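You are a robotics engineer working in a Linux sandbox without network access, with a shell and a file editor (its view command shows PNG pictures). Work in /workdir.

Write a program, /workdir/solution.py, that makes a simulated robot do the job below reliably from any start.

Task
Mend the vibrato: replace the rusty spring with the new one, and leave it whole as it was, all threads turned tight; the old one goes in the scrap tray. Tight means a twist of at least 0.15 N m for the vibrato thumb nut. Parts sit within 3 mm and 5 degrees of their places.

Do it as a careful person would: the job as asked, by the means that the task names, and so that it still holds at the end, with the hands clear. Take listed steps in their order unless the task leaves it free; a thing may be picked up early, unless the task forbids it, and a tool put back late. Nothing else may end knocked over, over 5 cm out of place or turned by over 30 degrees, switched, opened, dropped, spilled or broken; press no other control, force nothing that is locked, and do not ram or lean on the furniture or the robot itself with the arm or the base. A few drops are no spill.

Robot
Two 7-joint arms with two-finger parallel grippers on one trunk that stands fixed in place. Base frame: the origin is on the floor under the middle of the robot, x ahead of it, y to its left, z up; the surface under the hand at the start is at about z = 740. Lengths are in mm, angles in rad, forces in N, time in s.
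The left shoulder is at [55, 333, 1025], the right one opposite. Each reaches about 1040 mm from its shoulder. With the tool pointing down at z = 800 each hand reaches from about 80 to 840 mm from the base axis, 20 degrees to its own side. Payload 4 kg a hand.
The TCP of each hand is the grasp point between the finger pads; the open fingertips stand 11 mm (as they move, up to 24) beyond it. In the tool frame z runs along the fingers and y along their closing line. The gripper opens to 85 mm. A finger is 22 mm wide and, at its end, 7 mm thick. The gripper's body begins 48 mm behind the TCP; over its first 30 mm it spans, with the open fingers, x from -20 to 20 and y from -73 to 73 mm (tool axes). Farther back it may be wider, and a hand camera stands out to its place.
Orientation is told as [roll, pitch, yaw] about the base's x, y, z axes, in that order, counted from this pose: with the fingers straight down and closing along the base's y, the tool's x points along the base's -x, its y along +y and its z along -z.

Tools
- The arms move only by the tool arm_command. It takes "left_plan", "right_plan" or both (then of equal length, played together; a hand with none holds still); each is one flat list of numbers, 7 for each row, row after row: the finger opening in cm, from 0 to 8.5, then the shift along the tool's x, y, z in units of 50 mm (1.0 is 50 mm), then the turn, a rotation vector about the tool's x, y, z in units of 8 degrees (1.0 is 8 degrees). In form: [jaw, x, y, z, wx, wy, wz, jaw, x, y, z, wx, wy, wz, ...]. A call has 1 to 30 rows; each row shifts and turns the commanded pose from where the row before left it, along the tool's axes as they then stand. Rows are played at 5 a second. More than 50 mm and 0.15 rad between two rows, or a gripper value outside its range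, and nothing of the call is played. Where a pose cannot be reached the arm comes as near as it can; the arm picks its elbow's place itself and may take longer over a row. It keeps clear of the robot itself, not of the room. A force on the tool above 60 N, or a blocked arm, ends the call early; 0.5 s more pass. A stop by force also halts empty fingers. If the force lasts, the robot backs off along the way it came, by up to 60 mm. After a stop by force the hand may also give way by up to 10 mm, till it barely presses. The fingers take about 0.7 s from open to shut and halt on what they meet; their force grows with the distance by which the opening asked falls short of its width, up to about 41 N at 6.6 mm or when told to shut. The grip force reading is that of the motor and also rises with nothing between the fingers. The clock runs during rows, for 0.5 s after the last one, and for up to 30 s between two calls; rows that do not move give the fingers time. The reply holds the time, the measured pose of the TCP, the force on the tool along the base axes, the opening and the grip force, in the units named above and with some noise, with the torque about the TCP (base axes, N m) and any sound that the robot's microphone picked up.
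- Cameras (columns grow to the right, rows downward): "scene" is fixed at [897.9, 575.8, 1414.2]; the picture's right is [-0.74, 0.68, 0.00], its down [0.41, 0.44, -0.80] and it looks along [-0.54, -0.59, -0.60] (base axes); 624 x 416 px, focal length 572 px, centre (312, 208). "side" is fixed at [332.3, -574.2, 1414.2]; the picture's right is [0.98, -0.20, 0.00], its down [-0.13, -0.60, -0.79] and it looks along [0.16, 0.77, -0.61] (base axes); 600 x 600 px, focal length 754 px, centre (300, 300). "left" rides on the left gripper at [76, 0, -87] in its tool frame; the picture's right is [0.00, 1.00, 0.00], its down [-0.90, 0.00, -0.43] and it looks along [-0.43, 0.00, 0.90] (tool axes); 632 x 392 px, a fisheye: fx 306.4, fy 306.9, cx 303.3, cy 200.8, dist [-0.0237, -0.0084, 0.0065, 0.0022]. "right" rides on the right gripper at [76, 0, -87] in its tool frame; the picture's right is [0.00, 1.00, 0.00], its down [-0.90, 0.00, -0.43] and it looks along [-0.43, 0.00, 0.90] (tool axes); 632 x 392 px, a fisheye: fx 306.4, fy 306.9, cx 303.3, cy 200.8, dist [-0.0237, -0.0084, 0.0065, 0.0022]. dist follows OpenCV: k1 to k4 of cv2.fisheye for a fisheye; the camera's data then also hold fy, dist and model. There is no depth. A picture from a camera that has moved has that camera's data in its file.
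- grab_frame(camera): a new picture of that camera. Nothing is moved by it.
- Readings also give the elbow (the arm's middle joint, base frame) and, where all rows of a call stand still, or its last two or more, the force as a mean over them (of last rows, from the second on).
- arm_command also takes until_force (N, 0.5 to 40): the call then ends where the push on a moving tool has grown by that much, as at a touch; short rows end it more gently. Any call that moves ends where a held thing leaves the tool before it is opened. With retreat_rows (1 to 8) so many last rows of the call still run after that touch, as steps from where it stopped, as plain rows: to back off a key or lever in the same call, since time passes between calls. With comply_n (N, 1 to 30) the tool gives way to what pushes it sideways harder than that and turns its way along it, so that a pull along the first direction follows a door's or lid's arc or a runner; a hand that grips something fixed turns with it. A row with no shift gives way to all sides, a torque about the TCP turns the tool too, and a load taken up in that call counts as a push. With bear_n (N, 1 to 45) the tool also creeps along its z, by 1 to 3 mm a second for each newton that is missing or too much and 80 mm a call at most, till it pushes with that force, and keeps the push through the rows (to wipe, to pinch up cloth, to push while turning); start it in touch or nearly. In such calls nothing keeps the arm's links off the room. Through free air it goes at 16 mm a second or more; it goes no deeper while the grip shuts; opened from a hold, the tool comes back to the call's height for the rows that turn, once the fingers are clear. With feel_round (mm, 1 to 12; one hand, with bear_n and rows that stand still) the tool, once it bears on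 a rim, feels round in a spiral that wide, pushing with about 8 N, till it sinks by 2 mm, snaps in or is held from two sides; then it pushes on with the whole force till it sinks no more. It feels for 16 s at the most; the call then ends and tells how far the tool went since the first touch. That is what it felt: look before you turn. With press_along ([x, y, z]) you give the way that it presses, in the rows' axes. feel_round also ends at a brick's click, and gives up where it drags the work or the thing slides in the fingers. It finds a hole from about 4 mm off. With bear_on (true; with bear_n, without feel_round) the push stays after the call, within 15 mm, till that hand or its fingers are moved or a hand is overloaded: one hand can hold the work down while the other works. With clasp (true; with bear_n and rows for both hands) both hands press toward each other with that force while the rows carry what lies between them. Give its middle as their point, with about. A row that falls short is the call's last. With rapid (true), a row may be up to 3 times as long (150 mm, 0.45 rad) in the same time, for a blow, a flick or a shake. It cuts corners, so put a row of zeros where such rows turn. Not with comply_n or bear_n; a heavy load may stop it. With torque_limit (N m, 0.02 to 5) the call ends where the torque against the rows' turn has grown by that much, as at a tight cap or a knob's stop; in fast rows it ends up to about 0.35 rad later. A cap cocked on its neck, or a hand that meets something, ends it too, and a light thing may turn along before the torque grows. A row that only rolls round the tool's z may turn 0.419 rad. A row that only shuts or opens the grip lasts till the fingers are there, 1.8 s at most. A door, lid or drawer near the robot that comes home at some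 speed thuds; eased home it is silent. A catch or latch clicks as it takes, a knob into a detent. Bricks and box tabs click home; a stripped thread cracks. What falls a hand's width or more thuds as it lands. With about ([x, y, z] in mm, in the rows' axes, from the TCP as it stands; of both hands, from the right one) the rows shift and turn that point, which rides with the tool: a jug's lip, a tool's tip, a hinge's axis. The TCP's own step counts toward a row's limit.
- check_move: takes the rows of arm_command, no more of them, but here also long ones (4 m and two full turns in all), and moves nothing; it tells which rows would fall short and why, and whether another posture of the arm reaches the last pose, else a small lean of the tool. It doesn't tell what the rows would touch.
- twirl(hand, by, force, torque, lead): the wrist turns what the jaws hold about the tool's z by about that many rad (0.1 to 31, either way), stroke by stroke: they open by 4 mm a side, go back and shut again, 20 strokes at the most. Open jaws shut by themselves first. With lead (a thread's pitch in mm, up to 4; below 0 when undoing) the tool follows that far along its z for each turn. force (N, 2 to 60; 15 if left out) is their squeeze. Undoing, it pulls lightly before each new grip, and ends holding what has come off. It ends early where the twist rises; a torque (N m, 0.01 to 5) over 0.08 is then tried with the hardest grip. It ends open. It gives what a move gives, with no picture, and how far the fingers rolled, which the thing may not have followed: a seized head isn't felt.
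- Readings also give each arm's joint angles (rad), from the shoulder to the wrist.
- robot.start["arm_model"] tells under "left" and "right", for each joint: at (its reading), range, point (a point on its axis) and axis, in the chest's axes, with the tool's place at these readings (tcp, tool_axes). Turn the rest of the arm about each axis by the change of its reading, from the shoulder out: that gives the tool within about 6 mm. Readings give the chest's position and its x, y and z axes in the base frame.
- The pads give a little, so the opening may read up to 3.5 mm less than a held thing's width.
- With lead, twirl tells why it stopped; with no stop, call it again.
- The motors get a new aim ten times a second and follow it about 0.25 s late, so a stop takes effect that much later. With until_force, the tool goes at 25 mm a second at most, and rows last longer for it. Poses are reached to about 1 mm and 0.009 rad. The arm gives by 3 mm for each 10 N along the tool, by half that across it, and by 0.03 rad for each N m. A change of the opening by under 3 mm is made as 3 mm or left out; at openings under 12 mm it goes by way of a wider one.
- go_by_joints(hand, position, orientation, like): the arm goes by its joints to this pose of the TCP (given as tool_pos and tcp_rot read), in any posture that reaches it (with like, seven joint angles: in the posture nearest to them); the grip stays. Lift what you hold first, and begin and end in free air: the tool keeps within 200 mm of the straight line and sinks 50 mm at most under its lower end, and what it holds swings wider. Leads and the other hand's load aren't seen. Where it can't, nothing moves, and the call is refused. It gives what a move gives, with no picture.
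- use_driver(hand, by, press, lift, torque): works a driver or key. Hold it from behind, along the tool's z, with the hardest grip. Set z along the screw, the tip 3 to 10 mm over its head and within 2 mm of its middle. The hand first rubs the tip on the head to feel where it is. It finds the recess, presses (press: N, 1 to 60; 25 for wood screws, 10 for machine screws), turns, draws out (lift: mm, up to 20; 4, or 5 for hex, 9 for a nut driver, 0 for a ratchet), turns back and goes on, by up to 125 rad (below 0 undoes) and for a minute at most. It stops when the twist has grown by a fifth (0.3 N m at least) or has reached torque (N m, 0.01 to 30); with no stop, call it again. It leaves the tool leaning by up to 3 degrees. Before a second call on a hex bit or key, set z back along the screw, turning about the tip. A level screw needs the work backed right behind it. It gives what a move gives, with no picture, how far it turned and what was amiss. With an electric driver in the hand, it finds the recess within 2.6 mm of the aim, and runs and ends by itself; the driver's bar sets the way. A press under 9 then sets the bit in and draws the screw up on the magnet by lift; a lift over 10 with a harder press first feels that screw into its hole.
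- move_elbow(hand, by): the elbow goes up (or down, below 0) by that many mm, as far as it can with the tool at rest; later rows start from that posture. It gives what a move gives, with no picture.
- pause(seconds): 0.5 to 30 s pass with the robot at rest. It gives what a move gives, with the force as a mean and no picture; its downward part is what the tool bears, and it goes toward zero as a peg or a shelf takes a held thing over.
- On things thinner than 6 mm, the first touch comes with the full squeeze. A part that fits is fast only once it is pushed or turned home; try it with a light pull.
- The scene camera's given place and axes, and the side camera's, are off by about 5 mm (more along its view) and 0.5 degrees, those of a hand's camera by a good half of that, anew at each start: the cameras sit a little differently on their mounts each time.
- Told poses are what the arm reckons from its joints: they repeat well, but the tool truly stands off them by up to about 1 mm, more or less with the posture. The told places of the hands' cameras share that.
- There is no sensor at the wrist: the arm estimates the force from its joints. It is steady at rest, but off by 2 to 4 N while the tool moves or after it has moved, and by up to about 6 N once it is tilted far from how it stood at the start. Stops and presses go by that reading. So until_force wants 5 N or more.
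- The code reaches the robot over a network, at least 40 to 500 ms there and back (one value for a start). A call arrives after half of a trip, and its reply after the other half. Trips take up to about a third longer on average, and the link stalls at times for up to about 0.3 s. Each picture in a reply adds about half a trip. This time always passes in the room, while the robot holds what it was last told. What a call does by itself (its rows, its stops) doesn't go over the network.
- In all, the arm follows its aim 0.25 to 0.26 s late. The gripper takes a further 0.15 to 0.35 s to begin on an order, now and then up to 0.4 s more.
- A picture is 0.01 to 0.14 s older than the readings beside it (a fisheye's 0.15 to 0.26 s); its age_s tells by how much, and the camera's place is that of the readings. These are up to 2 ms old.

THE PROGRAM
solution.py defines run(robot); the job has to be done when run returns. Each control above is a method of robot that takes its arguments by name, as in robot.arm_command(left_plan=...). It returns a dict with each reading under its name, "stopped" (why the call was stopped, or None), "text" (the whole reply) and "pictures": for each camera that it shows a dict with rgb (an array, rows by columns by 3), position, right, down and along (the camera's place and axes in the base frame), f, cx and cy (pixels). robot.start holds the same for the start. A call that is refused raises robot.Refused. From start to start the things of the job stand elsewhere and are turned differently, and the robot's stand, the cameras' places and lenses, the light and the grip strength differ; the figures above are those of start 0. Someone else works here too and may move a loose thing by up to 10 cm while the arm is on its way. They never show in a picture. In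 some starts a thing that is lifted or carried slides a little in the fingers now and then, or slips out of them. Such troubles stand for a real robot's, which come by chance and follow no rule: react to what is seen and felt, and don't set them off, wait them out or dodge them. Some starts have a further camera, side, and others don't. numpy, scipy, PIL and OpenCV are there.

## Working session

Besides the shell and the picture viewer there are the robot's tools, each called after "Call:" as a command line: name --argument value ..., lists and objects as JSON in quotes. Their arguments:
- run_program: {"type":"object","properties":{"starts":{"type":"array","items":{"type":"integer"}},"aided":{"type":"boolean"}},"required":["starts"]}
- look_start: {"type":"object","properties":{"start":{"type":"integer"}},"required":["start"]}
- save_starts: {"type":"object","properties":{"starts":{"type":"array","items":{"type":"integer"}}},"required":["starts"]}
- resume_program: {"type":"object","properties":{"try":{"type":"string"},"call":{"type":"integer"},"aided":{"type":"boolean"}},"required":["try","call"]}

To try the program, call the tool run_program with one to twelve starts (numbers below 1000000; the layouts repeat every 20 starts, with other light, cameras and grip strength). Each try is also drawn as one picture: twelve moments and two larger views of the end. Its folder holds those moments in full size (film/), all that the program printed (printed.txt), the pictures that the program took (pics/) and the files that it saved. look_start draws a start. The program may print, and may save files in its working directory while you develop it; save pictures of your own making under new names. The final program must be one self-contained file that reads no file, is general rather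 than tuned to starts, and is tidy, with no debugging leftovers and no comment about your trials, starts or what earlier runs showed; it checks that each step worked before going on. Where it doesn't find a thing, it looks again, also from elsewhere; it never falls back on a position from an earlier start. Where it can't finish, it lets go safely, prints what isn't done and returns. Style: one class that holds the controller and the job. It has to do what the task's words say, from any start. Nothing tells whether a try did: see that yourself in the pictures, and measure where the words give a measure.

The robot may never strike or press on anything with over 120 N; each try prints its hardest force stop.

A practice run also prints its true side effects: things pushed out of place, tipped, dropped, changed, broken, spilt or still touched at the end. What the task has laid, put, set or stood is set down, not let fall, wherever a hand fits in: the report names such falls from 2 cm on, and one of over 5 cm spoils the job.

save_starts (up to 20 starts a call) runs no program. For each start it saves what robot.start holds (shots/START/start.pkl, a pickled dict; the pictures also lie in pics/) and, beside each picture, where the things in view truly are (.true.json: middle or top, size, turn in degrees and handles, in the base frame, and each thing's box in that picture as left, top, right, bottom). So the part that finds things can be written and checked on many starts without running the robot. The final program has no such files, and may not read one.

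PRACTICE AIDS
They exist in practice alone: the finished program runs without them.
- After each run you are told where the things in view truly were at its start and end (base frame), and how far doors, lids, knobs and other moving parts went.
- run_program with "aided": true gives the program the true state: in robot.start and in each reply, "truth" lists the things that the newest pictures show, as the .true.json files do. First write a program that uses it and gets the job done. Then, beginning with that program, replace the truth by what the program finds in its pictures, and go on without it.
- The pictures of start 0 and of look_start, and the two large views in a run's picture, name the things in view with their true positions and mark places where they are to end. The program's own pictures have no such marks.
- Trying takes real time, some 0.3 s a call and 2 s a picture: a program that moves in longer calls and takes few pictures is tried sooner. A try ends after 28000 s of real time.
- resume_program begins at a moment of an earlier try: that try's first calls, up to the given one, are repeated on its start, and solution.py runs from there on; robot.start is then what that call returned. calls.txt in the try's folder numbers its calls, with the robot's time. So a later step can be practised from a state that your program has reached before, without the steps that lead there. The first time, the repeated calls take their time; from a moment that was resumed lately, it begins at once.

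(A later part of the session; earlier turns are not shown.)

```bash
cd /workdir; ls runs | tail -15; wc -l dev/sol.py; sed -n 1,420p dev/sol.py
```

```text
010_start3
011_start0
011_start3
012_start1
012_start10
012_start11
012_start12
012_start2
012_start3
012_start4
012_start5
012_start6
012_start7
012_start8
012_start9
1197 dev/sol.py
"""Mend the vibrato: swap its rusty spring for the new one and tighten it again.

The right hand does the work and its camera does the seeing. The left hand is
a rest under the tail of the handle, which tips over once the nut is loose.

A pose is [x, y, z, yaw, pitch, roll] in the base frame (mm, rad). A hand's own
z points from the fingers to the wrist, its camera sits on its -x side. The
vibrato's own frame lies on the mat under the stud, with x toward the tail.
"""
from itertools import product
from types import SimpleNamespace

import cv2
import numpy as np
from scipy.spatial.transform import Rotation

X, Y, Z, YAW, PITCH, ROLL = range(6)
QUARTER = np.pi / 2


# ---------------------------------------------------------------- geometry

def wrap(angle, period=2 * np.pi):
    return (angle + period / 2) % period - period / 2


def ramp(value, zero, one):
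    return np.clip((value - zero) / (one - zero), 0, 1)


def make_pose(position, yaw=0.0, pitch=0.0):
    return np.array([*position, yaw, pitch, 0.0], float)


def axes(pose):
    (cy, cp, cr), (sy, sp, sr) = np.cos(pose[3:]), np.sin(pose[3:])
    return np.array([[cy * cp, cy * sp * sr - sy * cr, cy * sp * cr + sy * sr],
                     [sy * cp, sy * sp * sr + cy * cr, sy * sp * cr - cy * sr],
                     [-sp, cp * sr, cp * cr]])


def to_base(pose, points):
    return np.asarray(points, float) @ axes(pose).T + pose[:3]


def to_own(pose, points):
    return (np.asarray(points, float) - pose[:3]) @ axes(pose)


def shifted(pose, x=0.0, y=0.0, z=0.0, yaw=0.0, pitch=0.0, roll=0.0):
    """The pose moved along its own axes and turned further."""
    return np.r_[to_base(pose, (x, y, z)), pose[3:] + (yaw, pitch, roll)]


def raised(pose, by):
    return pose + (0, 0, by, 0, 0, 0)


def apart(a, b):
    return float(np.hypot(a[X] - b[X], a[Y] - b[Y]))


def slab(x, y, half_x, half_y, corner, heights):
    """Points round a rectangle with rounded corners, at each of the heights."""
    turn = (np.arange(32) + 0.5) * np.pi / 16
    ring = np.c_[np.cos(turn), np.sin(turn)]
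    ring = np.sign(ring) * (half_x - corner, half_y - corner) + ring * corner + (x, y)
    return np.vstack([np.c_[ring, np.full(32, z)] for z in heights])


def cylinder(radius, height, x=0.0, y=0.0):
    return slab(x, y, radius, radius, radius, (-height / 2, height / 2))


def arcs(z, *parts):
    """A flat ring of points through arcs, each given as x, y, radius, first and last angle in degrees."""
    return np.array([(x + radius * np.cos(turn), y + radius * np.sin(turn), z)
                     for x, y, radius, *ends in parts for turn in np.radians(np.linspace(*ends, 12))])


def outline(points, pose, eye):
    """Points along the outline of a flat ring or a convex body as the eye sees it; those just behind; just ahead."""
    if np.ptp(points[:, Z]) > 0:
        world = to_base(pose, points)
        flat = (world[:, :2] - eye[:2]) / np.maximum(eye[Z] - world[:, 2:], 1.0)
        points = points[cv2.convexHull((1000 * flat).astype(np.float32), returnPoints=False)[:, 0]]
    ring = np.vstack([points, points[0]])
    run = np.r_[0, np.cumsum(np.linalg.norm(np.diff(ring, axis=0), axis=1))]
    at = np.linspace(0, run[-1], max(48, int(run[-1] / 4)), endpoint=False)
    return [np.column_stack([np.interp(at + lead, run, c, period=run[-1]) for c in ring.T]) for lead in (0, -0.7, 0.7)]


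def edge_offsets(image, pixels, normals, reach):
    """Where the image falls most steeply along each normal; whether it does at all; whether the place is in sight."""
    steps = np.arange(-reach - 1.5, reach + 1.6, 0.5)
    grid = (pixels[:, None] + normals[:, None] * steps[:, None]).astype(np.float32)
    profile = cv2.remap(image, grid[..., 0], grid[..., 1], cv2.INTER_LINEAR, borderValue=np.nan)
    slope = np.nan_to_num(profile[:, :-4] - profile[:, 4:], nan=-1.0)
    best = (slope * (1 - 0.5 * (steps[2:-2] / (reach + 1)) ** 2))[:, 1:-1].argmax(axis=1) + 1
    before, peak, after = (slope[np.arange(len(best)), best + i] for i in (-1, 0, 1))
    between = np.clip(0.25 * (before - after) / np.minimum(before - 2 * peak + after, -1e-6), -0.5, 0.5)
    in_sight = np.isfinite(profile[:, np.abs(steps) <= 3]).all(axis=1)
    return steps[best + 2] + between, in_sight & (peak > 12), in_sight


def finger_reach(jaw):
    """How far the fingertips stand beyond the TCP at this opening."""
    return 57.15 * np.sqrt(1 - (0.656 - (85 - jaw) / 114.3) ** 2) - 33.1


def finger_points(jaw, side):
    tip, face = -finger_reach(jaw), jaw / 2
    profile = [(11, face, tip), (11, face + 7, tip), (11, face, tip + 16), (11, face + 13, tip + 16),
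               (11, face, tip + 34), (11, face + 14, tip + 34), (14, face + 32, tip + 42),
               (20, min(face + 38, 73), tip + 56), (20, 70, 66), (20, 8, 45)]
    return np.array([(k * half, side * y, z) for half, y, z in profile for k in (-1, 0, 1)])


def hand_points(jaw):
    """Points on the fingers, the camera and the wrist."""
    body = [(-63, 15, 89), (-89, 15, 77), (-100, 15, 102), (66, 20, 77), (38, 30, 62), (-38, 30, 62), (-78, 48, 147)]
    body += [(x, 35, z) for x in (-45, 45) for z in (120, 200, 280, 350)]
    body = [(x, k * y, z) for x, y, z in body for k in (-1, 0, 1)]
    return np.vstack([finger_points(jaw, -1), finger_points(jaw, 1), body])


# ------------------------------------------------- the things, by their size

TABLE_Z = 740.0
BOARD_HEIGHT = 13.0
STUD_TOP = 81.0
PITCH_OF_THREAD = 1.0
TRAY_FLOOR, TRAY_RIM = 4.0, 26.0

# Convex pieces, each with the picture feature that is high inside it.
VIBRATO = [(slab(5, -26, 99.9, 59.9, 1, (4, 28.6)), "warm"),
           (slab(-12.9, -26, 75.2, 44.2, 13, (36,)), "bright"),
           *[(slab(-65, y, 12.9, 4.8, 4.7, (36,)), "dark") for y in (-46, -26, -6)]]
NUT_IN_PLACE = [(slab(0, 0, 11, 11, 11, (83, 84)), "cool")]
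# Boxes: x, y, half length, half width, top. Parts can lie on the first two.
VIBRATO_BOXES = [(5, -26, 100, 60, 30), (-13, -26, 75, 44, 36), (-33, -34, 10, 32, 55), (50, -28, 10, 38, 55),
                 (-34, 1, 8, 8, 76), (0, 0, 4, 4, STUD_TOP)]
REST_BOXES = [(165, 0, 40, 36, 100), (330, 0, 150, 75, 260)]
TRAY_WALLS = [(k * 52, 0, 3, 43, TRAY_RIM) for k in (-1, 1)] + [(0, k * 40, 55, 3, TRAY_RIM) for k in (-1, 1)]

NUT, HANDLE, CAP, OLD, NEW, TRAY = "thumb nut", "handle", "spring cap", "rusty spring", "new spring", "scrap tray"
# width: between the fingers; level: of its underside when on the stud; grip: where it is held, along its own x.
THINGS = {
    NUT: SimpleNamespace(pieces=[cylinder(11, 11)], colour="grey", width=21.5, height=12, level=74, grip=0),
    CAP: SimpleNamespace(pieces=[cylinder(14, 5.5)], colour="black", width=28, height=6, level=62, grip=0),
    OLD: SimpleNamespace(pieces=[cylinder(12, 26)], colour="rust", width=24, height=26, level=36, grip=0),
    NEW: SimpleNamespace(pieces=[cylinder(12, 26)], colour="grey", width=24, height=26, level=36, grip=0),
    HANDLE: SimpleNamespace(pieces=[slab(-21, 1, 20.5, 9, 7, (-3, 3)), cylinder(12, 6), slab(73, 0, 64, 8, 7, (-3, 3))],
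                            colour="brass", width=15, height=6, level=68, grip=35),
    TRAY: SimpleNamespace(pieces=[slab(0, 0, 55, 42.5, 7, (-13, 13))], colour="red", height=26, grip=0),
}
HANDLE_FACE = arcs(3, (128, 0, 9, -114, 114), (0, 0, 12, 36, 127), (-34, 2, 7.5, 92, 268), (0, 0, 12, 228, 324))

# ------------------------------------------------------------------ the robot

TOOL_AXES = np.diag([-1.0, 1.0, -1.0])
WRIST = (0, 0, 310)
REACH = 722.0
LEFT_STANDBY = (400, 430, 1100)
LEFT_POSTURE = [-1.2, 0.7, -1.6, 1.6, 0.6, 1.6, 1.2]
REST_PITCH = np.radians(65)
MAX_TILT = np.radians(45)
STROKE = 3 * QUARTER
TOUCH = 6.0
TWIST = 0.25

CELL = 2.0
GRID = np.stack(np.meshgrid(np.arange(100, 900, CELL), np.arange(-600, 600, CELL)), axis=-1)


class VibratoMender:
    """InterruptedError means that a step has to be taken again, RuntimeError that the job cannot go on."""

    def __init__(self, robot):
        self.robot = robot
        self.reading = dict(robot.start)
        self.aim = {hand: self.measured(hand) for hand in ("left", "right")}
        self.jaw = {hand: min(self.reading[hand + "_grip_width"], 85.0) for hand in self.aim}
        self.shoulder = np.add(self.reading["chest position"], robot.start["arm_model"]["right"]["point"][1])
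        self.mount = np.zeros(6)        # how the right camera truly sits: shift and turn in its own axes
        self.site = None                # the vibrato's pose
        self.board = None               # the work board as a box
        self.rest = None                # the vibrato's pose that the left hand has been set for
        self.stack = [OLD, CAP, HANDLE, NUT]
        self.loose = {}                 # where things lie, or have a place kept for them
        self.held = None
        self.nut_axis = None            # which way the top of a lying nut points, if known
        self.nut_rise = 0.0             # how far the nut has been turned up its thread
        self.bare_mat = np.zeros(GRID.shape[:2], bool)
        self.low_ground = np.zeros(GRID.shape[:2], bool)
        self.wall_distance = np.full(GRID.shape[:2], 1000.0)

    # ------------------------------------------------------------- moving

    def measured(self, hand="right"):
        return np.array([*self.reading[hand + "_tool_pos"], *self.reading[hand + "_tcp_rot"][::-1]], float)

    def wrist_angle(self, goal):
        """The right wrist's last joint as it would stand after turning straight to the goal's yaw."""
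        now = self.aim["right"]
        bearing = [np.arctan2(*(to_base(pose, WRIST) - self.shoulder)[1::-1]) for pose in (now, goal)]
        return self.reading["right_joint angles"][6] + goal[YAW] - now[YAW] - (bearing[1] - bearing[0])

    def unwound(self, goal):
        """The same pose, with the whole turns in its yaw that keep the right wrist within its range."""
        angle = self.wrist_angle(goal)
        return goal + (0, 0, 0, wrap(angle) - angle, 0, 0)

    def reachable(self, goal):
        limit = 2.85 - abs(goal[PITCH])
        return (np.linalg.norm(to_base(goal, WRIST) - self.shoulder) < REACH
                and abs(wrap(self.wrist_angle(goal))) < limit)

    def rows(self, start, goal, jaw, step):
        way = goal - start
        length = np.linalg.norm(way[:3])
        only_rolls = length < 3 and np.abs([*start[PITCH:], *goal[PITCH:]]).max() < 1e-6
        count = max(1, int(np.ceil(max(length / step, np.linalg.norm(way[3:]) / (0.4 if only_rolls else 0.14)))))
        frames = [axes(start + way * i / count) @ TOOL_AXES for i in range(count + 1)]
        return [[jaw / 10, *(way[:3] @ a / count / 50), *(Rotation.from_matrix(a.T @ b).as_rotvec() / np.radians(8))]
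                for a, b in zip(frames, frames[1:])]

    def move(self, goal=None, jaw=None, hand="right", step=45.0, wait=0, loaded=False, **options):
        """Go straight to a pose. Tells whether the hand got there without a stop."""
        start = self.aim[hand]
        goal = start if goal is None else np.array(goal, float)
        self.jaw[hand] = self.jaw[hand] if jaw is None else jaw
        rows = self.rows(start, goal, self.jaw[hand], step) + [[self.jaw[hand] / 10, 0, 0, 0, 0, 0, 0]] * wait
        for first in range(0, len(rows), 30):
            plan = [float(value) for row in rows[first:first + 30] for value in row]
            self.reading.update(self.robot.arm_command(**{hand + "_plan": plan}, **options))
            stopped, short = self.reading["stopped"], "out of reach" in self.reading["text"]
            if stopped or short:
                break
        here = self.measured(hand)
        here[YAW] = goal[YAW] + wrap(here[YAW] - goal[YAW])
        way, error = goal - start, here - goal
        if stopped and not short and "row's line" in stopped and np.abs(way[3:]).max() < 0.02:
            self.aim[hand] = start + way * ((here - start)[:3] @ way[:3]) / max(way[:3] @ way[:3], 1e-9)
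        elif stopped or short:
            self.aim[hand] = here
        elif loaded:
            self.aim[hand] = goal
        else:
            slack = np.array([0.6, 0.6, 0.6, 0.012, 0.012, 0.012])
            self.aim[hand] = goal + error - np.clip(error, -slack, slack)
        self.check_still_held()
        return not (stopped or short)

    def check_still_held(self):
        if self.held and self.reading["right_grip_width"] < self.held.width - 3.5:
            name = self.held.name
            self.loose[name], self.held, self.nut_axis = self.held_pose(self.measured()), None, None
            self.reading.update(self.robot.pause(seconds=1.5))
            raise InterruptedError(f"the {name} slipped out of the fingers")

    def lower(self, goal, step=1.5, expected=None):
        """Sink until something is touched, and give the height of the touch, or None if the goal is reached.

        The force reading wanders, so a touch counts only where it was expected or when it is felt twice.
        """
        last = None
        for _ in range(8):
            if self.move(goal, step=step, until_force=TOUCH, loaded=True):
                return None
            height = self.measured()[Z]
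            if (expected is not None and height < expected + 1.2) or (last is not None and last - height < 0.8):
                break
            last, step = height, 1.0
        return height

    def travel(self, goal, jaw=None):
        """Bring the right hand to a pose: up, across at the lowest height that clears everything, and down."""
        start, goal = self.aim["right"], self.unwound(goal)
        jaw = self.jaw["right"] if jaw is None else jaw
        points = self.right_hand_points(max(jaw, self.jaw["right"]))
        way = goal - start
        count = 2 + int(np.linalg.norm(way[:2]) / 6 + np.abs(way[3:]).sum() / 0.06)
        step = 25.0 if self.held else 45.0
        if apart(start, goal) > 3 or np.abs(way[3:]).max() > 0.05:
            path, boxes = np.linspace(start, goal, count), self.obstacles()
            for height in np.arange(max(start[Z], goal[Z]), self.site[Z] + 310, 8.0):
                path[:, Z] = height
                if all(self.gap(to_base(pose, points) - (0, 0, 5), boxes) > 4 for pose in path):
                    break
            if path[0, Z] > start[Z] + 1:
                self.move_fully(path[0], step=step)
            if path[-1, Z] > goal[Z] + 1:
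                self.move_fully(path[-1], jaw, step=step)
        self.move_fully(self.unwound(goal), jaw, step=step, wait=1)

    def move_fully(self, goal, jaw=None, hand="right", **options):
        if not self.move(goal, jaw, hand, **options):
            raise InterruptedError(f"the {hand} hand did not get where it was sent")

    # ------------------------------------------------------ what stands where

    def on_stud(self, name):
        return raised(self.site, THINGS[name].level + THINGS[name].height / 2)

    def where(self, name):
        return self.on_stud(name) if name in self.stack else self.loose.get(name)

    def held_pose(self, hand):
        return shifted(hand, *self.held.offset, yaw=self.held.yaw, pitch=self.held.pitch)

    def right_hand_points(self, jaw):
        points = hand_points(jaw)
        if self.held:
            points = np.vstack([points, to_base(self.held_pose(np.zeros(6)), self.body(self.held.name))])
        return points

    @staticmethod
    def body(name):
        points = np.vstack(THINGS[name].pieces)[::2]
        spine = [(x, y, -3) for x in range(-20, 125, 8) for y in (-8, 8)] if name == HANDLE else [(0, 0, 0)]
        return np.vstack([points, spine])

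    @staticmethod
    def boxes(pose, sizes):
        """Rows of x, y, yaw, half length, half width and top in the base frame."""
        return [(*to_base(pose, (x, y, 0))[:2], pose[YAW], a, b, pose[Z] + top) for x, y, a, b, top in sizes]

    @staticmethod
    def distances(points, boxes):
        """Level distance from each point to each box, below zero inside it."""
        x, y, yaw, a, b, _ = np.transpose(boxes)
        dx, dy = points[:, :1] - x, points[:, 1:2] - y
        along = np.abs(dx * np.cos(yaw) + dy * np.sin(yaw)) - a
        across = np.abs(dy * np.cos(yaw) - dx * np.sin(yaw)) - b
        return np.hypot(np.maximum(along, 0), np.maximum(across, 0)) + np.minimum(np.maximum(along, across), 0)

    def floors(self, with_things=True):
        floors = [(0, 0, 0, 1e4, 1e4, self.site[Z] - BOARD_HEIGHT), self.board]
        if with_things:
            floors += self.boxes(self.site, VIBRATO_BOXES[:2])
            if TRAY in self.loose:
                floors += self.boxes(raised(self.loose[TRAY], -TRAY_RIM / 2), [(0, 0, 52, 40, TRAY_FLOOR)])
        return np.array(floors)

    def support(self, position, with_things=True):
        floors = self.floors(with_things)
        return floors[self.distances(position[None], floors)[0] < 0, 5].max()

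    def obstacles(self, but=None, margin=0.0):
        boxes = [*self.floors(), *self.boxes(self.site, VIBRATO_BOXES[2:])]
        if self.rest is not None:
            boxes += self.boxes(self.rest, REST_BOXES)
        for name in {*self.stack, *self.loose} - {but}:
            pose = self.where(name)
            if name == TRAY:
                boxes += self.boxes(raised(pose, -TRAY_RIM / 2), TRAY_WALLS)
                continue
            level = make_pose(pose[:3], pose[YAW])
            for piece in THINGS[name].pieces:
                points = to_own(level, to_base(pose, piece))
                low, high = points.min(axis=0), points.max(axis=0)
                half = (high - low)[:2] / 2 + (margin if name in self.loose else 0)
                boxes += self.boxes(level, [(*(low + high)[:2] / 2, *half, high[Z])])
        return np.array(boxes)

    @staticmethod
    def cells(points):
        index = np.round((points[:, :2] - GRID[0, 0]) / CELL).astype(int)
        return tuple(np.clip(index[:, ::-1], 0, np.subtract(GRID.shape[:2], 1)).T)

    def gap(self, points, boxes):
        """Least level distance from the points to whatever stands higher than they do."""
        to_boxes = np.where(points[:, 2:] < boxes[:, 5], self.distances(points, boxes), np.inf)
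        height = points[:, Z] - self.site[Z] + BOARD_HEIGHT
        to_leaflet = np.where(height < 275, self.wall_distance[self.cells(points)] + height / 3, np.inf)
        return min(to_boxes.min(), to_leaflet.min())

    # ------------------------------------------------------------- seeing

    def project(self, view, points, mount=None):
        mount = view.mount if mount is None else mount
        seen = ((points - view.eye) @ view.axes - mount[:3]) @ Rotation.from_rotvec(mount[3:]).as_matrix()
        radius = np.hypot(seen[..., 0], seen[..., 1]) + 1e-9
        angle = np.minimum(np.arctan2(radius, seen[..., 2]), 1.5)
        bent = angle * np.polyval([*view.bend[::-1], 1.0], angle ** 2) / radius
        return seen[..., :2] * bent[..., None] * view.focal + view.centre

    def covered(self, view, bodies, grow=0):
        """The pixels behind these convex bodies."""
        mask = np.zeros(view.light.shape, np.uint8)
        for points in bodies:
            edge = outline(points, np.zeros(6), view.eye)[0] if points[:, Z].max() < view.eye[Z] - 40 else points
            cv2.fillConvexPoly(mask, cv2.convexHull(np.round(self.project(view, edge)).astype(np.int32)), 1)
        return cv2.dilate(mask, np.ones((2 * grow + 1, 2 * grow + 1), np.uint8)) > 0

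    def make_view(self, picture, hand="right"):
        red, green, blue = cv2.split(cv2.GaussianBlur(picture["rgb"].astype(np.float32), (0, 0), 0.7))
        light = red + green + blue + 30
        view = SimpleNamespace(
            eye=np.array(picture["position"]), axes=np.column_stack([picture[k] for k in ("right", "down", "along")]),
            focal=np.array([picture["f"], picture["fy"]]), centre=np.array([picture["cx"], picture["cy"]]),
            bend=picture["dist"], mount=self.mount if hand == "right" else np.zeros(6), light=light)
        other = "left" if hand == "right" else "right"
        bodies = [to_base(self.measured(hand), finger_points(self.reading[hand + "_grip_width"], k)) for k in (-1, 1)]
        bodies.append(to_base(self.measured(hand), slab(0, 0, 24, 40, 2, (44, 60))))
        others = to_base(self.measured(other), hand_points(self.jaw[other]))
        others = others[(others - view.eye) @ view.axes[:, 2] > 20]
        rows, columns = np.indices(light.shape)
        view.hidden = (self.covered(view, bodies + ([others] if len(others) > 3 else []), grow=4)
                       | (np.hypot(columns - view.centre[0], rows - view.centre[1]) > 1.04 * view.focal[0]))

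        warmth, redness = (red - blue) / light, (red - green) / light
        mat = ramp(warmth, -0.035, -0.07)
        table = ramp((green - (red + blue) / 2) / light, 0.012, 0.028) * ramp(redness, -0.01, -0.032)
        thing = (1 - mat) * (1 - table)
        view.mat_light = np.median(light[mat > 0.9]) if (mat > 0.9).any() else np.median(light)
        view.features = {
            "warm": red - blue, "cool": blue - red, "bright": green, "dark": -green,
            "mat": 100 * mat, "table": 100 * table,
```

```bash
cd /workdir; sed -n 420,800p dev/sol.py
```

```text
            "mat": 100 * mat, "table": 100 * table,
            "grey": 100 * thing * ramp(warmth + 0.04 * ramp(light / view.mat_light, 1.3, 1.6), 0.10, 0.07),
            "black": 100 * ramp(np.max([red, green, blue], axis=0) / view.mat_light, 0.29, 0.17) * ramp(warmth, 0.12, 0.06),
            "brass": 100 * thing * ramp(redness, 0.10, 0.06) * ramp(light / view.mat_light, 0.8, 1.1),
            "rust": 100 * ramp(warmth, 0.06, 0.14) * ramp(light / view.mat_light, 1.5, 1.2)
                    * np.maximum(ramp(redness, 0.24, 0.2), ramp((green - blue) / light, 0.05, 0.08)),
            "red": 100 * ramp(redness, 0.16, 0.22)}
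        for image in view.features.values():
            image[view.hidden] = np.nan
        return view

    def look(self):
        self.reading.update(self.robot.grab_frame(camera="right"))
        view = self.make_view(self.reading["pictures"]["right"])
        self.check_still_held()
        if self.board is not None and not self.held:
            self.map_ground(view)
        return view

    def plan_view(self, view, image, height, every=1):
        """The image as it falls on the level plane at this height."""
        grid = GRID[::every, ::every]
        pixels = self.project(view, np.dstack([grid, np.full(grid.shape[:2], height)])).astype(np.float32)
        return cv2.remap(image, pixels[..., 0], pixels[..., 1], cv2.INTER_LINEAR, borderValue=np.nan)

    def map_ground(self, view):
        """Note where the mat is bare, and where the leaflet or something unseen may stand."""
        mat = self.plan_view(view, view.features["mat"], self.site[Z])
        table = self.plan_view(view, view.features["table"], self.site[Z] - BOARD_HEIGHT)
        steep = np.linalg.norm(GRID - view.eye[:2], axis=-1) < view.eye[Z] - self.site[Z]
        self.bare_mat = np.where(steep & np.isfinite(mat), mat > 50, self.bare_mat | (mat > 50) & ~self.low_ground)
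        self.low_ground |= (mat > 50) | (table > 50)
        tall = ~self.low_ground & (GRID[..., X] > self.site[X])
        tall &= self.distances(GRID.reshape(-1, 2), [self.board]).reshape(tall.shape) > 0
        core = cv2.distanceTransform(tall.astype(np.uint8), cv2.DIST_L2, 5) > 25
        tall = (tall & (cv2.distanceTransform((~core).astype(np.uint8), cv2.DIST_L2, 5) < 36)).astype(np.uint8)
        self.wall_distance = CELL * (cv2.distanceTransform(1 - tall, cv2.DIST_L2, 5)
                                     - cv2.distanceTransform(tall, cv2.DIST_L2, 5))

    def fit(self, model, pose, views, free, reaches=(8, 5, 3, 3), calibrate=False):
        """Move a model until its outline lies on the pictures' edges. Gives the pose and the share of edges met."""
        free = [*free, *(range(6, 12) if calibrate else ()), 12]
        spread = np.array([15, 15, 15, 0.4, 0.4, 0.4, 4, 4, 4, 0.01, 0.01, 0.01, 0.4])[free]
        for reach in reaches:
            marks, in_sight = [], 0
            for view, (points, feature) in product(views, model):
                middle, behind, ahead = outline(points, pose, view.eye)
                pixels = self.project(view, to_base(pose, middle))
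                along = self.project(view, to_base(pose, ahead)) - self.project(view, to_base(pose, behind))
                normals = along[:, ::-1] * (-1, 1) / (np.linalg.norm(along, axis=1, keepdims=True) + 1e-9)
                offsets, found, seen = edge_offsets(view.features[feature], pixels, normals, reach)
                near = view.focal[0] / np.linalg.norm(to_base(pose, points.mean(axis=0)) - view.eye)
                marks.append((view, middle[found], (pixels + normals * offsets[:, None])[found], normals[found], near))
                in_sight += seen.sum()
            if sum(len(mark[1]) for mark in marks) < 8:
                return pose, 0.0

            def misses(change):
                moved, blur = shifted(pose, *change[:6]), np.clip(change[12], -1.5, 1.5)
                return np.concatenate([((self.project(v, to_base(moved, p), v.mount + change[6:12]) - e) * n).sum(axis=1)
                                       for v, p, e, n, _ in marks]) + blur

            change = np.zeros(13)
            miss = misses(change)
            slope = np.column_stack([(misses(1e-3 * np.eye(13)[i]) - miss) / 1e-3 for i in free])
            pull = np.r_[np.zeros(6), self.mount, 0][free]
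            for _ in range(6):
                weight = 1 / (1 + ((miss + slope @ change[free]) / (reach / 5)) ** 2)
                change[free] = -np.linalg.solve(slope.T @ (slope * weight[:, None]) + np.diag(spread ** -2.0),
                                                slope.T @ (miss * weight) + pull / spread ** 2)
            miss = misses(change)
            pose = shifted(pose, *change[:6])
            self.mount += change[6:12]
        allowed = np.concatenate([np.full(len(mark[1]), max(1.1, 0.9 * mark[4])) for mark in marks])
        return pose, float((np.abs(miss) < allowed).sum() / max(in_sight, 14))

    # ------------------------------------------------- finding the vibrato

    def spot_vibrato(self, views):
        """Rough pose: a block on the mat, with the bright plate toward one end. None if there is none."""
        level = TABLE_Z + BOARD_HEIGHT if self.site is None else self.site[Z]
        blue, shine = 0.0, 0.0
        for view in views:
            blue = blue + np.nan_to_num(self.plan_view(view, view.features["mat"], level + 30, 2) / 50 - 1)
            shine = shine + np.nan_to_num(self.plan_view(view, view.features["brass"], level + 36, 2) / 50 - 1)
        span = np.arange(-45, 46) * 2 * CELL
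        around = np.stack(np.meshgrid(span, span), axis=-1).reshape(-1, 2)
        best = (0.9 * len(views), None)
        for yaw in np.radians(np.arange(0, 360, 3)):
            block, plate = self.distances(around, self.boxes(make_pose((0, 0, 0), yaw), VIBRATO_BOXES[:2])).T
            score = 0.0
            for image, high, low in ((blue, (block > 0) & (block < 24), (block < 0) & (block > -24)),
                                     (shine, plate < 0, (plate > 0) & (block < 0))):
                kernel = (high / high.sum() - low / low.sum()).reshape(len(span), -1).astype(np.float32)
                score = score + cv2.filter2D(image, -1, kernel, borderType=cv2.BORDER_CONSTANT)
            if score.max() > best[0]:
                best = (score.max(), make_pose((*GRID[::2, ::2].reshape(-1, 2)[score.argmax()], level), yaw))
        return best[1]

    def find_vibrato(self):
        views = [self.make_view(self.reading["pictures"][hand], hand) for hand in ("left", "right")]
        self.left_hand_away()
        for position in (None, (420, -50, 1040), (420, 150, 1040), (420, -250, 1040)):
            if position:
                self.move(self.unwound(make_pose(position)), wait=1)
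                views = [self.look()]
            for view in views:
                self.site = self.spot_vibrato([view])
                if self.site is not None:
                    return
        raise RuntimeError("the vibrato is nowhere to be seen")

    def survey(self):
        """Look at the vibrato from four sides, which also tells how the camera sits on the hand."""
        for _ in range(4):
            views = []
            sides = [(-20, -20, 1), (15, -25, 0), (10, 0, 3), (0, 0, 2)]
            hands = [self.unwound(shifted(self.site, x, y, 150, yaw=-k * QUARTER + 2 * QUARTER)) for x, y, k in sides]
            for hand in sorted(hands, key=lambda pose: -pose[YAW]):
                self.move(hand, 85, wait=1)
                views.append(self.look())
            rough = self.spot_vibrato(views)
            if rough is None:
                rough = self.spot_vibrato(views[-1:])
            if rough is not None:
                self.mount[:] = 0
                self.site, share = self.fit(VIBRATO + NUT_IN_PLACE, rough, views, (X, Y, Z, YAW),
                                            (12, 8, 5, 3, 3), calibrate=True)
                if share > 0.7:
                    return views
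        raise RuntimeError("the vibrato could not be measured")

    def measure_nut_top(self, first_try=3.0):
        """Touch the top of the nut with the fingertips and give its height."""
        nominal = raised(self.site, THINGS[NUT].level + THINGS[NUT].height + finger_reach(12))
        nominal[YAW] = self.aim["right"][YAW]
        self.move_fully(raised(nominal, 25), 12, wait=1)
        self.move(raised(nominal, first_try), step=4, until_force=10)
        height = self.lower(raised(nominal, -14), step=1.0)
        self.move_fully(raised(nominal, 40))
        if height is None:
            raise InterruptedError("the nut is not where it was seen")
        return height - finger_reach(self.reading["right_grip_width"])

    def take_stock(self):
        """Measure the vibrato and the board, and make sure that the new spring and the tray are there."""
        views = self.survey()
        level = self.measure_nut_top(first_try=12.0) - THINGS[NUT].level - THINGS[NUT].height
        self.mount[:3] += (0, 0, level - self.site[Z]) @ views[0].axes
        self.site[Z] = level
        self.move_fully(self.unwound(shifted(self.site, 0, 0, 190)), 85)
        self.move_fully(self.unwound(shifted(self.site, -90, 0, 190)), wait=1)
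        views.append(self.look())
        self.site, _ = self.fit(VIBRATO + NUT_IN_PLACE, self.site, views, (X, Y, YAW), (5, 3, 3), calibrate=True)

        mat = np.any([self.plan_view(view, view.features["mat"], level) > 50 for view in views], axis=0)
        mat = cv2.morphologyEx(mat.astype(np.uint8), cv2.MORPH_OPEN, np.ones((5, 5), np.uint8))
        _, labels, stats, _ = cv2.connectedComponentsWithStats(mat)
        mat = GRID[labels == 1 + stats[1:, cv2.CC_STAT_AREA].argmax()]
        centre, size, angle = cv2.minAreaRect(mat.astype(np.float32))
        self.board = (*centre, np.radians(angle), size[0] / 2 + 4, size[1] / 2 + 4, level)
        for view in views:
            self.map_ground(view)
        for name in (TRAY, NEW):
            seen = [found for view in views[-2:] for found in self.detect(name, view)]
            self.loose[name] = max(seen, key=lambda found: found[1])[0] if seen else self.find(name)

    def check_vibrato(self):
        """Measure the vibrato again, from where the hand is, and keep the rest under its handle."""
        for attempt in range(4):
            view = self.look()
            for start in (self.site, None):
                start = self.spot_vibrato([view]) if start is None else start
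                if start is None:
                    continue
                site, share = self.fit(VIBRATO, start, [view], (X, Y, YAW))
                if share > 0.6:
                    site[YAW] = self.site[YAW] + wrap(site[YAW] - self.site[YAW])
                    moved, self.site = apart(site, self.site), site
                    if self.rest is not None and apart(shifted(site, 130), shifted(self.rest, 130)) > 5:
                        self.set_rest()
                    return moved
            self.travel(shifted(self.site, 0, 0, 150 + 15 * attempt))
        raise RuntimeError("the vibrato is no longer to be seen")

    # ------------------------------------------------ finding loose things

    def model(self, name, view):
        """The thing's pieces, with a feature made for it in this view: its colour, less all that only looks like it."""
        image = view.features[THINGS[name].colour].copy()
        if THINGS[name].colour == "grey":
            fixed = [to_base(self.site, slab(x, y, a - 3, b, 1, (top - 14, top))) for x, y, a, b, top in VIBRATO_BOXES[2:]]
            brass = [to_base(self.site, VIBRATO[0][0])]
            for other in {*self.stack, *self.loose} - {name, TRAY}:
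                bodies = [to_base(self.where(other), piece) for piece in THINGS[other].pieces]
                (brass if other == HANDLE else fixed if other in self.stack else []).extend(bodies)
            image[self.covered(view, brass, grow=3) & (view.light > 1.75 * view.mat_light)] = 0
            image[self.covered(view, fixed, grow=1)] = np.nan
        disc = cv2.getStructuringElement(cv2.MORPH_ELLIPSE, (7, 7))
        cleaned = np.nan_to_num(image)
        for operation in (cv2.MORPH_CLOSE, cv2.MORPH_OPEN) if name in (OLD, NEW, TRAY) else (cv2.MORPH_OPEN,):
            cleaned = cv2.morphologyEx(cleaned, operation, disc)
        view.features[name] = np.where(np.isnan(image), np.nan, cleaned)
        return [(HANDLE_FACE if name == HANDLE else THINGS[name].pieces[0], name)]

    def resting(self, name, seen, view, yaw, pitch):
        """The pose of a thing that rests on something and whose middle lies on the ray to the seen point."""
        half = THINGS[name].width / 2 if pitch else THINGS[name].height / 2
        for floor in np.unique(self.floors(name != TRAY)[:, 5])[::-1]:
            position = view.eye + (seen - view.eye) * (floor + half - view.eye[Z]) / (seen[Z] - view.eye[Z])
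            if self.support(position, name != TRAY) >= floor:
                break
        return make_pose(position, yaw, pitch)

    def detect(self, name, view):
        """All that may be this thing in the view, as (pose, share of its outline that is met), the best first."""
        thing, model = THINGS[name], self.model(name, view)
        height = self.site[Z] + thing.height / 2
        mask = (self.plan_view(view, view.features[name], height) > 50).astype(np.uint8)
        mask = cv2.morphologyEx(mask, cv2.MORPH_OPEN, np.ones((3, 3), np.uint8))
        near_ground = cv2.dilate(self.low_ground.astype(np.uint8), np.ones((21, 21), np.uint8)) > 0
        area = {HANDLE: 2900, TRAY: 9300}.get(name) or np.pi * thing.width ** 2 / 4
        found = []
        for contour in cv2.findContours(mask, cv2.RETR_EXTERNAL, cv2.CHAIN_APPROX_NONE)[0]:
            points = GRID[contour[:, 0, 1], contour[:, 0, 0]].astype(np.float32)
            centre, size, angle = cv2.minAreaRect(points)
            seen = np.array([*centre, height])
            cell = self.cells(seen[None])
            on_board = self.distances(seen[None], [self.board])[0, 0] < 20
            if not 0.3 * area < cv2.contourArea(points) < 5 * area or self.wall_distance[cell][0] < 0:
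                continue
            if not (on_board or near_ground[cell][0]):
                continue
            yaw = np.radians(angle) + (QUARTER if size[1] > size[0] else 0)
            if name == HANDLE:
                starts = [shifted(self.resting(name, seen, view, yaw + turn, 0), -48) for turn in (0, np.pi)]
            elif name == TRAY:
                starts = [self.resting(name, seen, view, yaw + turn, 0) for turn in (0, QUARTER)]
            else:
                starts = [self.resting(name, seen, view, 0, 0)]
                if name != CAP:
                    starts += [self.resting(name, seen, view, k * np.pi / 6, QUARTER) for k in range(6)]
            fits = [self.fit_resting(name, model, start, view, (14, 8, 5, 3, 3)) for start in starts]
            pose, share = max(fits, key=lambda fit: fit[1] + (self.coils_agree(fit[0], view) if name in (OLD, NEW)
                                                              else -0.08 * fit[0][PITCH]))
            taken = any(apart(pose, self.loose[other]) < 8 for other in self.loose.keys() - {name, TRAY})
            in_sight = ~view.hidden[self.covered(view, [to_base(pose, piece) for piece in thing.pieces])]
            if share > 0.4 and in_sight.sum() > 0.75 * len(in_sight) and (name == TRAY or not taken):
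                found.append((pose, share))
        return sorted(found, key=lambda fit: -fit[1])

    def coils_agree(self, pose, view):
        """How much the stripes in the picture speak for a spring that lies so, rather than for one that stands."""
        if pose[PITCH] == 0:
            return 0.0
        span = np.arange(-9, 9.1, 0.5)
        patch = np.dstack([*np.meshgrid(span, span), np.full((len(span), len(span)), 9)])
        pixels = self.project(view, to_base(make_pose(pose[:3], pose[YAW]), patch)).astype(np.float32)
        across, along = np.square(np.gradient(cv2.remap(view.light, *cv2.split(pixels), cv2.INTER_LINEAR))).sum(axis=(1, 2))
        return (along - across) / (along + across + 1) - 0.4

    def fit_resting(self, name, model, pose, view, reaches=(8, 5, 3, 3), free=(X, Y)):
        """Fit a thing that keeps its height and its lean."""
        (points, feature), = model
        lying = abs(np.sin(pose[PITCH])) > 0.9
        # Polished flanks mirror the ground and do not show.
        points = points * ((0.73, 0.73, 1) if name == NEW and lying else 1)
        points = to_base(make_pose((0, 0, 0), 0, pose[PITCH]), points)
        if name == NUT and not lying:
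            points[:, Z] = np.maximum(points[:, Z], 3.5)
        if Y in free and (name in (HANDLE, TRAY) or lying):
            free += (YAW,)
        level, share = self.fit([(points, feature)], make_pose(pose[:3], pose[YAW]), [view], free, reaches)
        inside = view.features[name][self.covered(view, [to_base(level, piece) for piece in THINGS[name].pieces]
                                                  if name == HANDLE else [to_base(level, points)])]
        inside = inside[np.isfinite(inside)]
        return make_pose(level[:3], level[YAW], pose[PITCH]), share * ramp(inside.sum() / (len(inside) + 10), 40, 70)

    def look_at(self, spot, yaw, height):
        """Bring the camera over a spot, as far as the arm reaches, and take a picture."""
        for turn, back in product((0, QUARTER, -QUARTER, np.pi), (0, 30, 60, 100, 150)):
            hand = shifted(make_pose((*spot[:2], self.site[Z] + height), yaw + turn), 30)
            toward = self.shoulder[:2] - hand[:2]
            hand[:2] += back * toward / np.linalg.norm(toward)
            if self.reachable(hand) and self.gap(to_base(hand, hand_points(60)), self.obstacles()) > 8:
                self.travel(hand, None if self.held else 60)
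                break
        return self.look()

    def find(self, name):
        """Look for a loose thing: where it was seen last, from several sides, and then all over the table."""
        last = self.loose.get(name, self.site)
        yaw = last[YAW] if name == HANDLE else self.aim["right"][YAW]
        middle = shifted(last, THINGS[name].grip)
        close = 185 if name == TRAY else 125
        lookouts = [(middle, yaw, close), (middle, yaw + QUARTER, 190), (middle, yaw - QUARTER, 190)]
        lookouts += [(shifted(self.site, x, y), self.site[YAW] + turn, 200)
                     for turn in (0, QUARTER, -QUARTER) for x, y in ((-150, 60), (-150, -140), (30, -140), (60, 90), (-330, 0))]
        mistaken = []
        for spot, yaw, height in lookouts:
            for closer in range(3):
                view = self.look_at(spot, yaw, height)
                found = [(pose, share) for pose, share in self.detect(name, view)
                         if all(apart(pose, other) > 10 for other in mistaken)]
                if not found:
                    break
                pose, share = max(found, key=lambda fit: fit[1] - apart(fit[0], spot) / 600)
                overhead = closer > 0 or height == close and apart(shifted(pose, THINGS[name].grip), spot) < 40
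                if overhead and share > 0.55:
                    self.loose[name] = self.which_side_up(pose, view) if name == NUT else pose
                    return self.loose[name]
                if overhead and closer > 0:
                    mistaken.append(pose)
                spot, yaw, height = shifted(pose, THINGS[name].grip), pose[YAW] if name == HANDLE else yaw, close
        raise RuntimeError(f"the {name} is nowhere to be seen")

    def which_side_up(self, pose, view):
        """A standing nut that shows its hole is upside down."""
        if pose[PITCH] == 0:
            hole, face = (np.round(self.project(view, to_base(pose, slab(0, 0, r, r, r, (6,))))).astype(int)
                          for r in (1.5, 7))
            hole, face = (np.median(view.light[np.clip(p[:, 1], 0, len(view.light) - 1), p[:, 0]]) for p in (hole, face))
            if hole < 0.7 * face:
                return make_pose(pose[:3], pose[YAW], np.pi)
        return pose

    # ------------------------------------------------- picking and placing

    def grasp_pose(self, name, pose, yaw, tilt, room):
        """The hand's pose for a grasp whose lowest finger corner stays within this much under the part's middle."""
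        sine, cosine = abs(np.sin(tilt)), np.cos(tilt)
        depth = np.clip((room - 11 * sine) / cosine, min(1, room), 4)
        aside = max(0.0, 11 - (room - depth * cosine) / sine) * np.sign(tilt) if sine > 0.05 else 0.0
        at = make_pose(to_base(pose, (THINGS[name].grip, 0, 0)), yaw, tilt)
        return shifted(at, -aside, 0, finger_reach(THINGS[name].width) - depth)

    def ways_to_hold(self, name, pose):
        """Yaws of the hand that suit the part as it lies, each with the part's pitch and yaw as the hand sees them."""
        if name == HANDLE:
            return [(pose[YAW], pose[PITCH], 0.0), (pose[YAW] + np.pi, -pose[PITCH], np.pi)]
        if abs(np.sin(pose[PITCH])) < 0.1:
            return [(self.site[YAW] + k * np.pi / 12, pose[PITCH], 0.0) for k in range(24)]
        ways = [(pose[YAW] + turn, wrap(pose[PITCH] * np.cos(turn), np.pi), 0.0) for turn in (0, np.pi)]
        ways = [(yaw, abs(pitch) if abs(pitch) > 1.2 else pitch, 0.0) for yaw, pitch, _ in ways]
        if name == NUT and self.nut_axis is not None:
            ways = [(yaw, pitch * np.sign(self.nut_axis @ (np.cos(yaw), np.sin(yaw), 0)), 0.0) for yaw, pitch, _ in ways]
        return ways + [(pose[YAW] + turn, pose[PITCH], -turn) for turn in (QUARTER, -QUARTER)]

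    def plan_grasp(self, name, pose):
        """The grasp with room for the fingers that leaves the part most nearly upright in the hand."""
        thing, boxes = THINGS[name], self.obstacles(but=name)
        middle = to_base(pose, (thing.grip, 0, 0))
        room = middle[Z] - max(self.support(middle), middle[Z] - max(thing.width, thing.height) / 2) - 1
        if abs(np.sin(pose[PITCH])) < 0.5:
            room = min(room, thing.height / 2 - 1)
        plans = []
        for yaw, pitch, turn in self.ways_to_hold(name, pose):
            crosswise = abs(np.sin(turn)) > 0.5
            width = thing.height if crosswise else thing.width
            tilts = {0.0} if turn else {0.0, np.clip(pitch, -0.4, MAX_TILT), 0.4}
            for tilt, depth, spare in product(tilts, {room, min(room, 1), min(room, 3 - thing.height / 4)}, (14, 8)):
                hand = self.grasp_pose(name, pose, yaw, tilt, depth if name != HANDLE else room)
                if not self.reachable(hand):
                    continue
                gap = min(self.gap(to_base(raised(hand, lift), hand_points(width + spare)), boxes) for lift in (0, 20))
                lean = 0.0 if name == OLD and not tilt else abs(wrap(pitch - tilt)) + abs(turn)
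                cost = (12 * lean + 4 * (lean > 0.05) - min(gap, 6) + (room - depth) / 4 + (14 - spare) / 3
                        + 0.6 * abs(self.unwound(hand)[YAW] - self.aim["right"][YAW]))
                if gap > 1 and (abs(np.sin(pitch)) < 0.5 or depth > 0):
                    plans.append(SimpleNamespace(cost=cost, hand=hand, jaw=width + spare, width=width,
                                                 yaw=turn, pitch=wrap(pitch - tilt)))
        for plan in sorted(plans, key=lambda plan: plan.cost)[:12]:
            if plan.hand[PITCH] == 0 or self.arm_can_reach(plan.hand):
                return plan
        raise RuntimeError(f"there is no room to grasp the {name}")

    def arm_can_reach(self, goal):
        start, goal = self.aim["right"], self.unwound(goal)
        over = make_pose((*goal[:2], max(start[Z], goal[Z] + 80)), goal[YAW], goal[PITCH])
        rows = self.rows(start, over, self.jaw["right"], 45)
        if len(rows) > 25:
```

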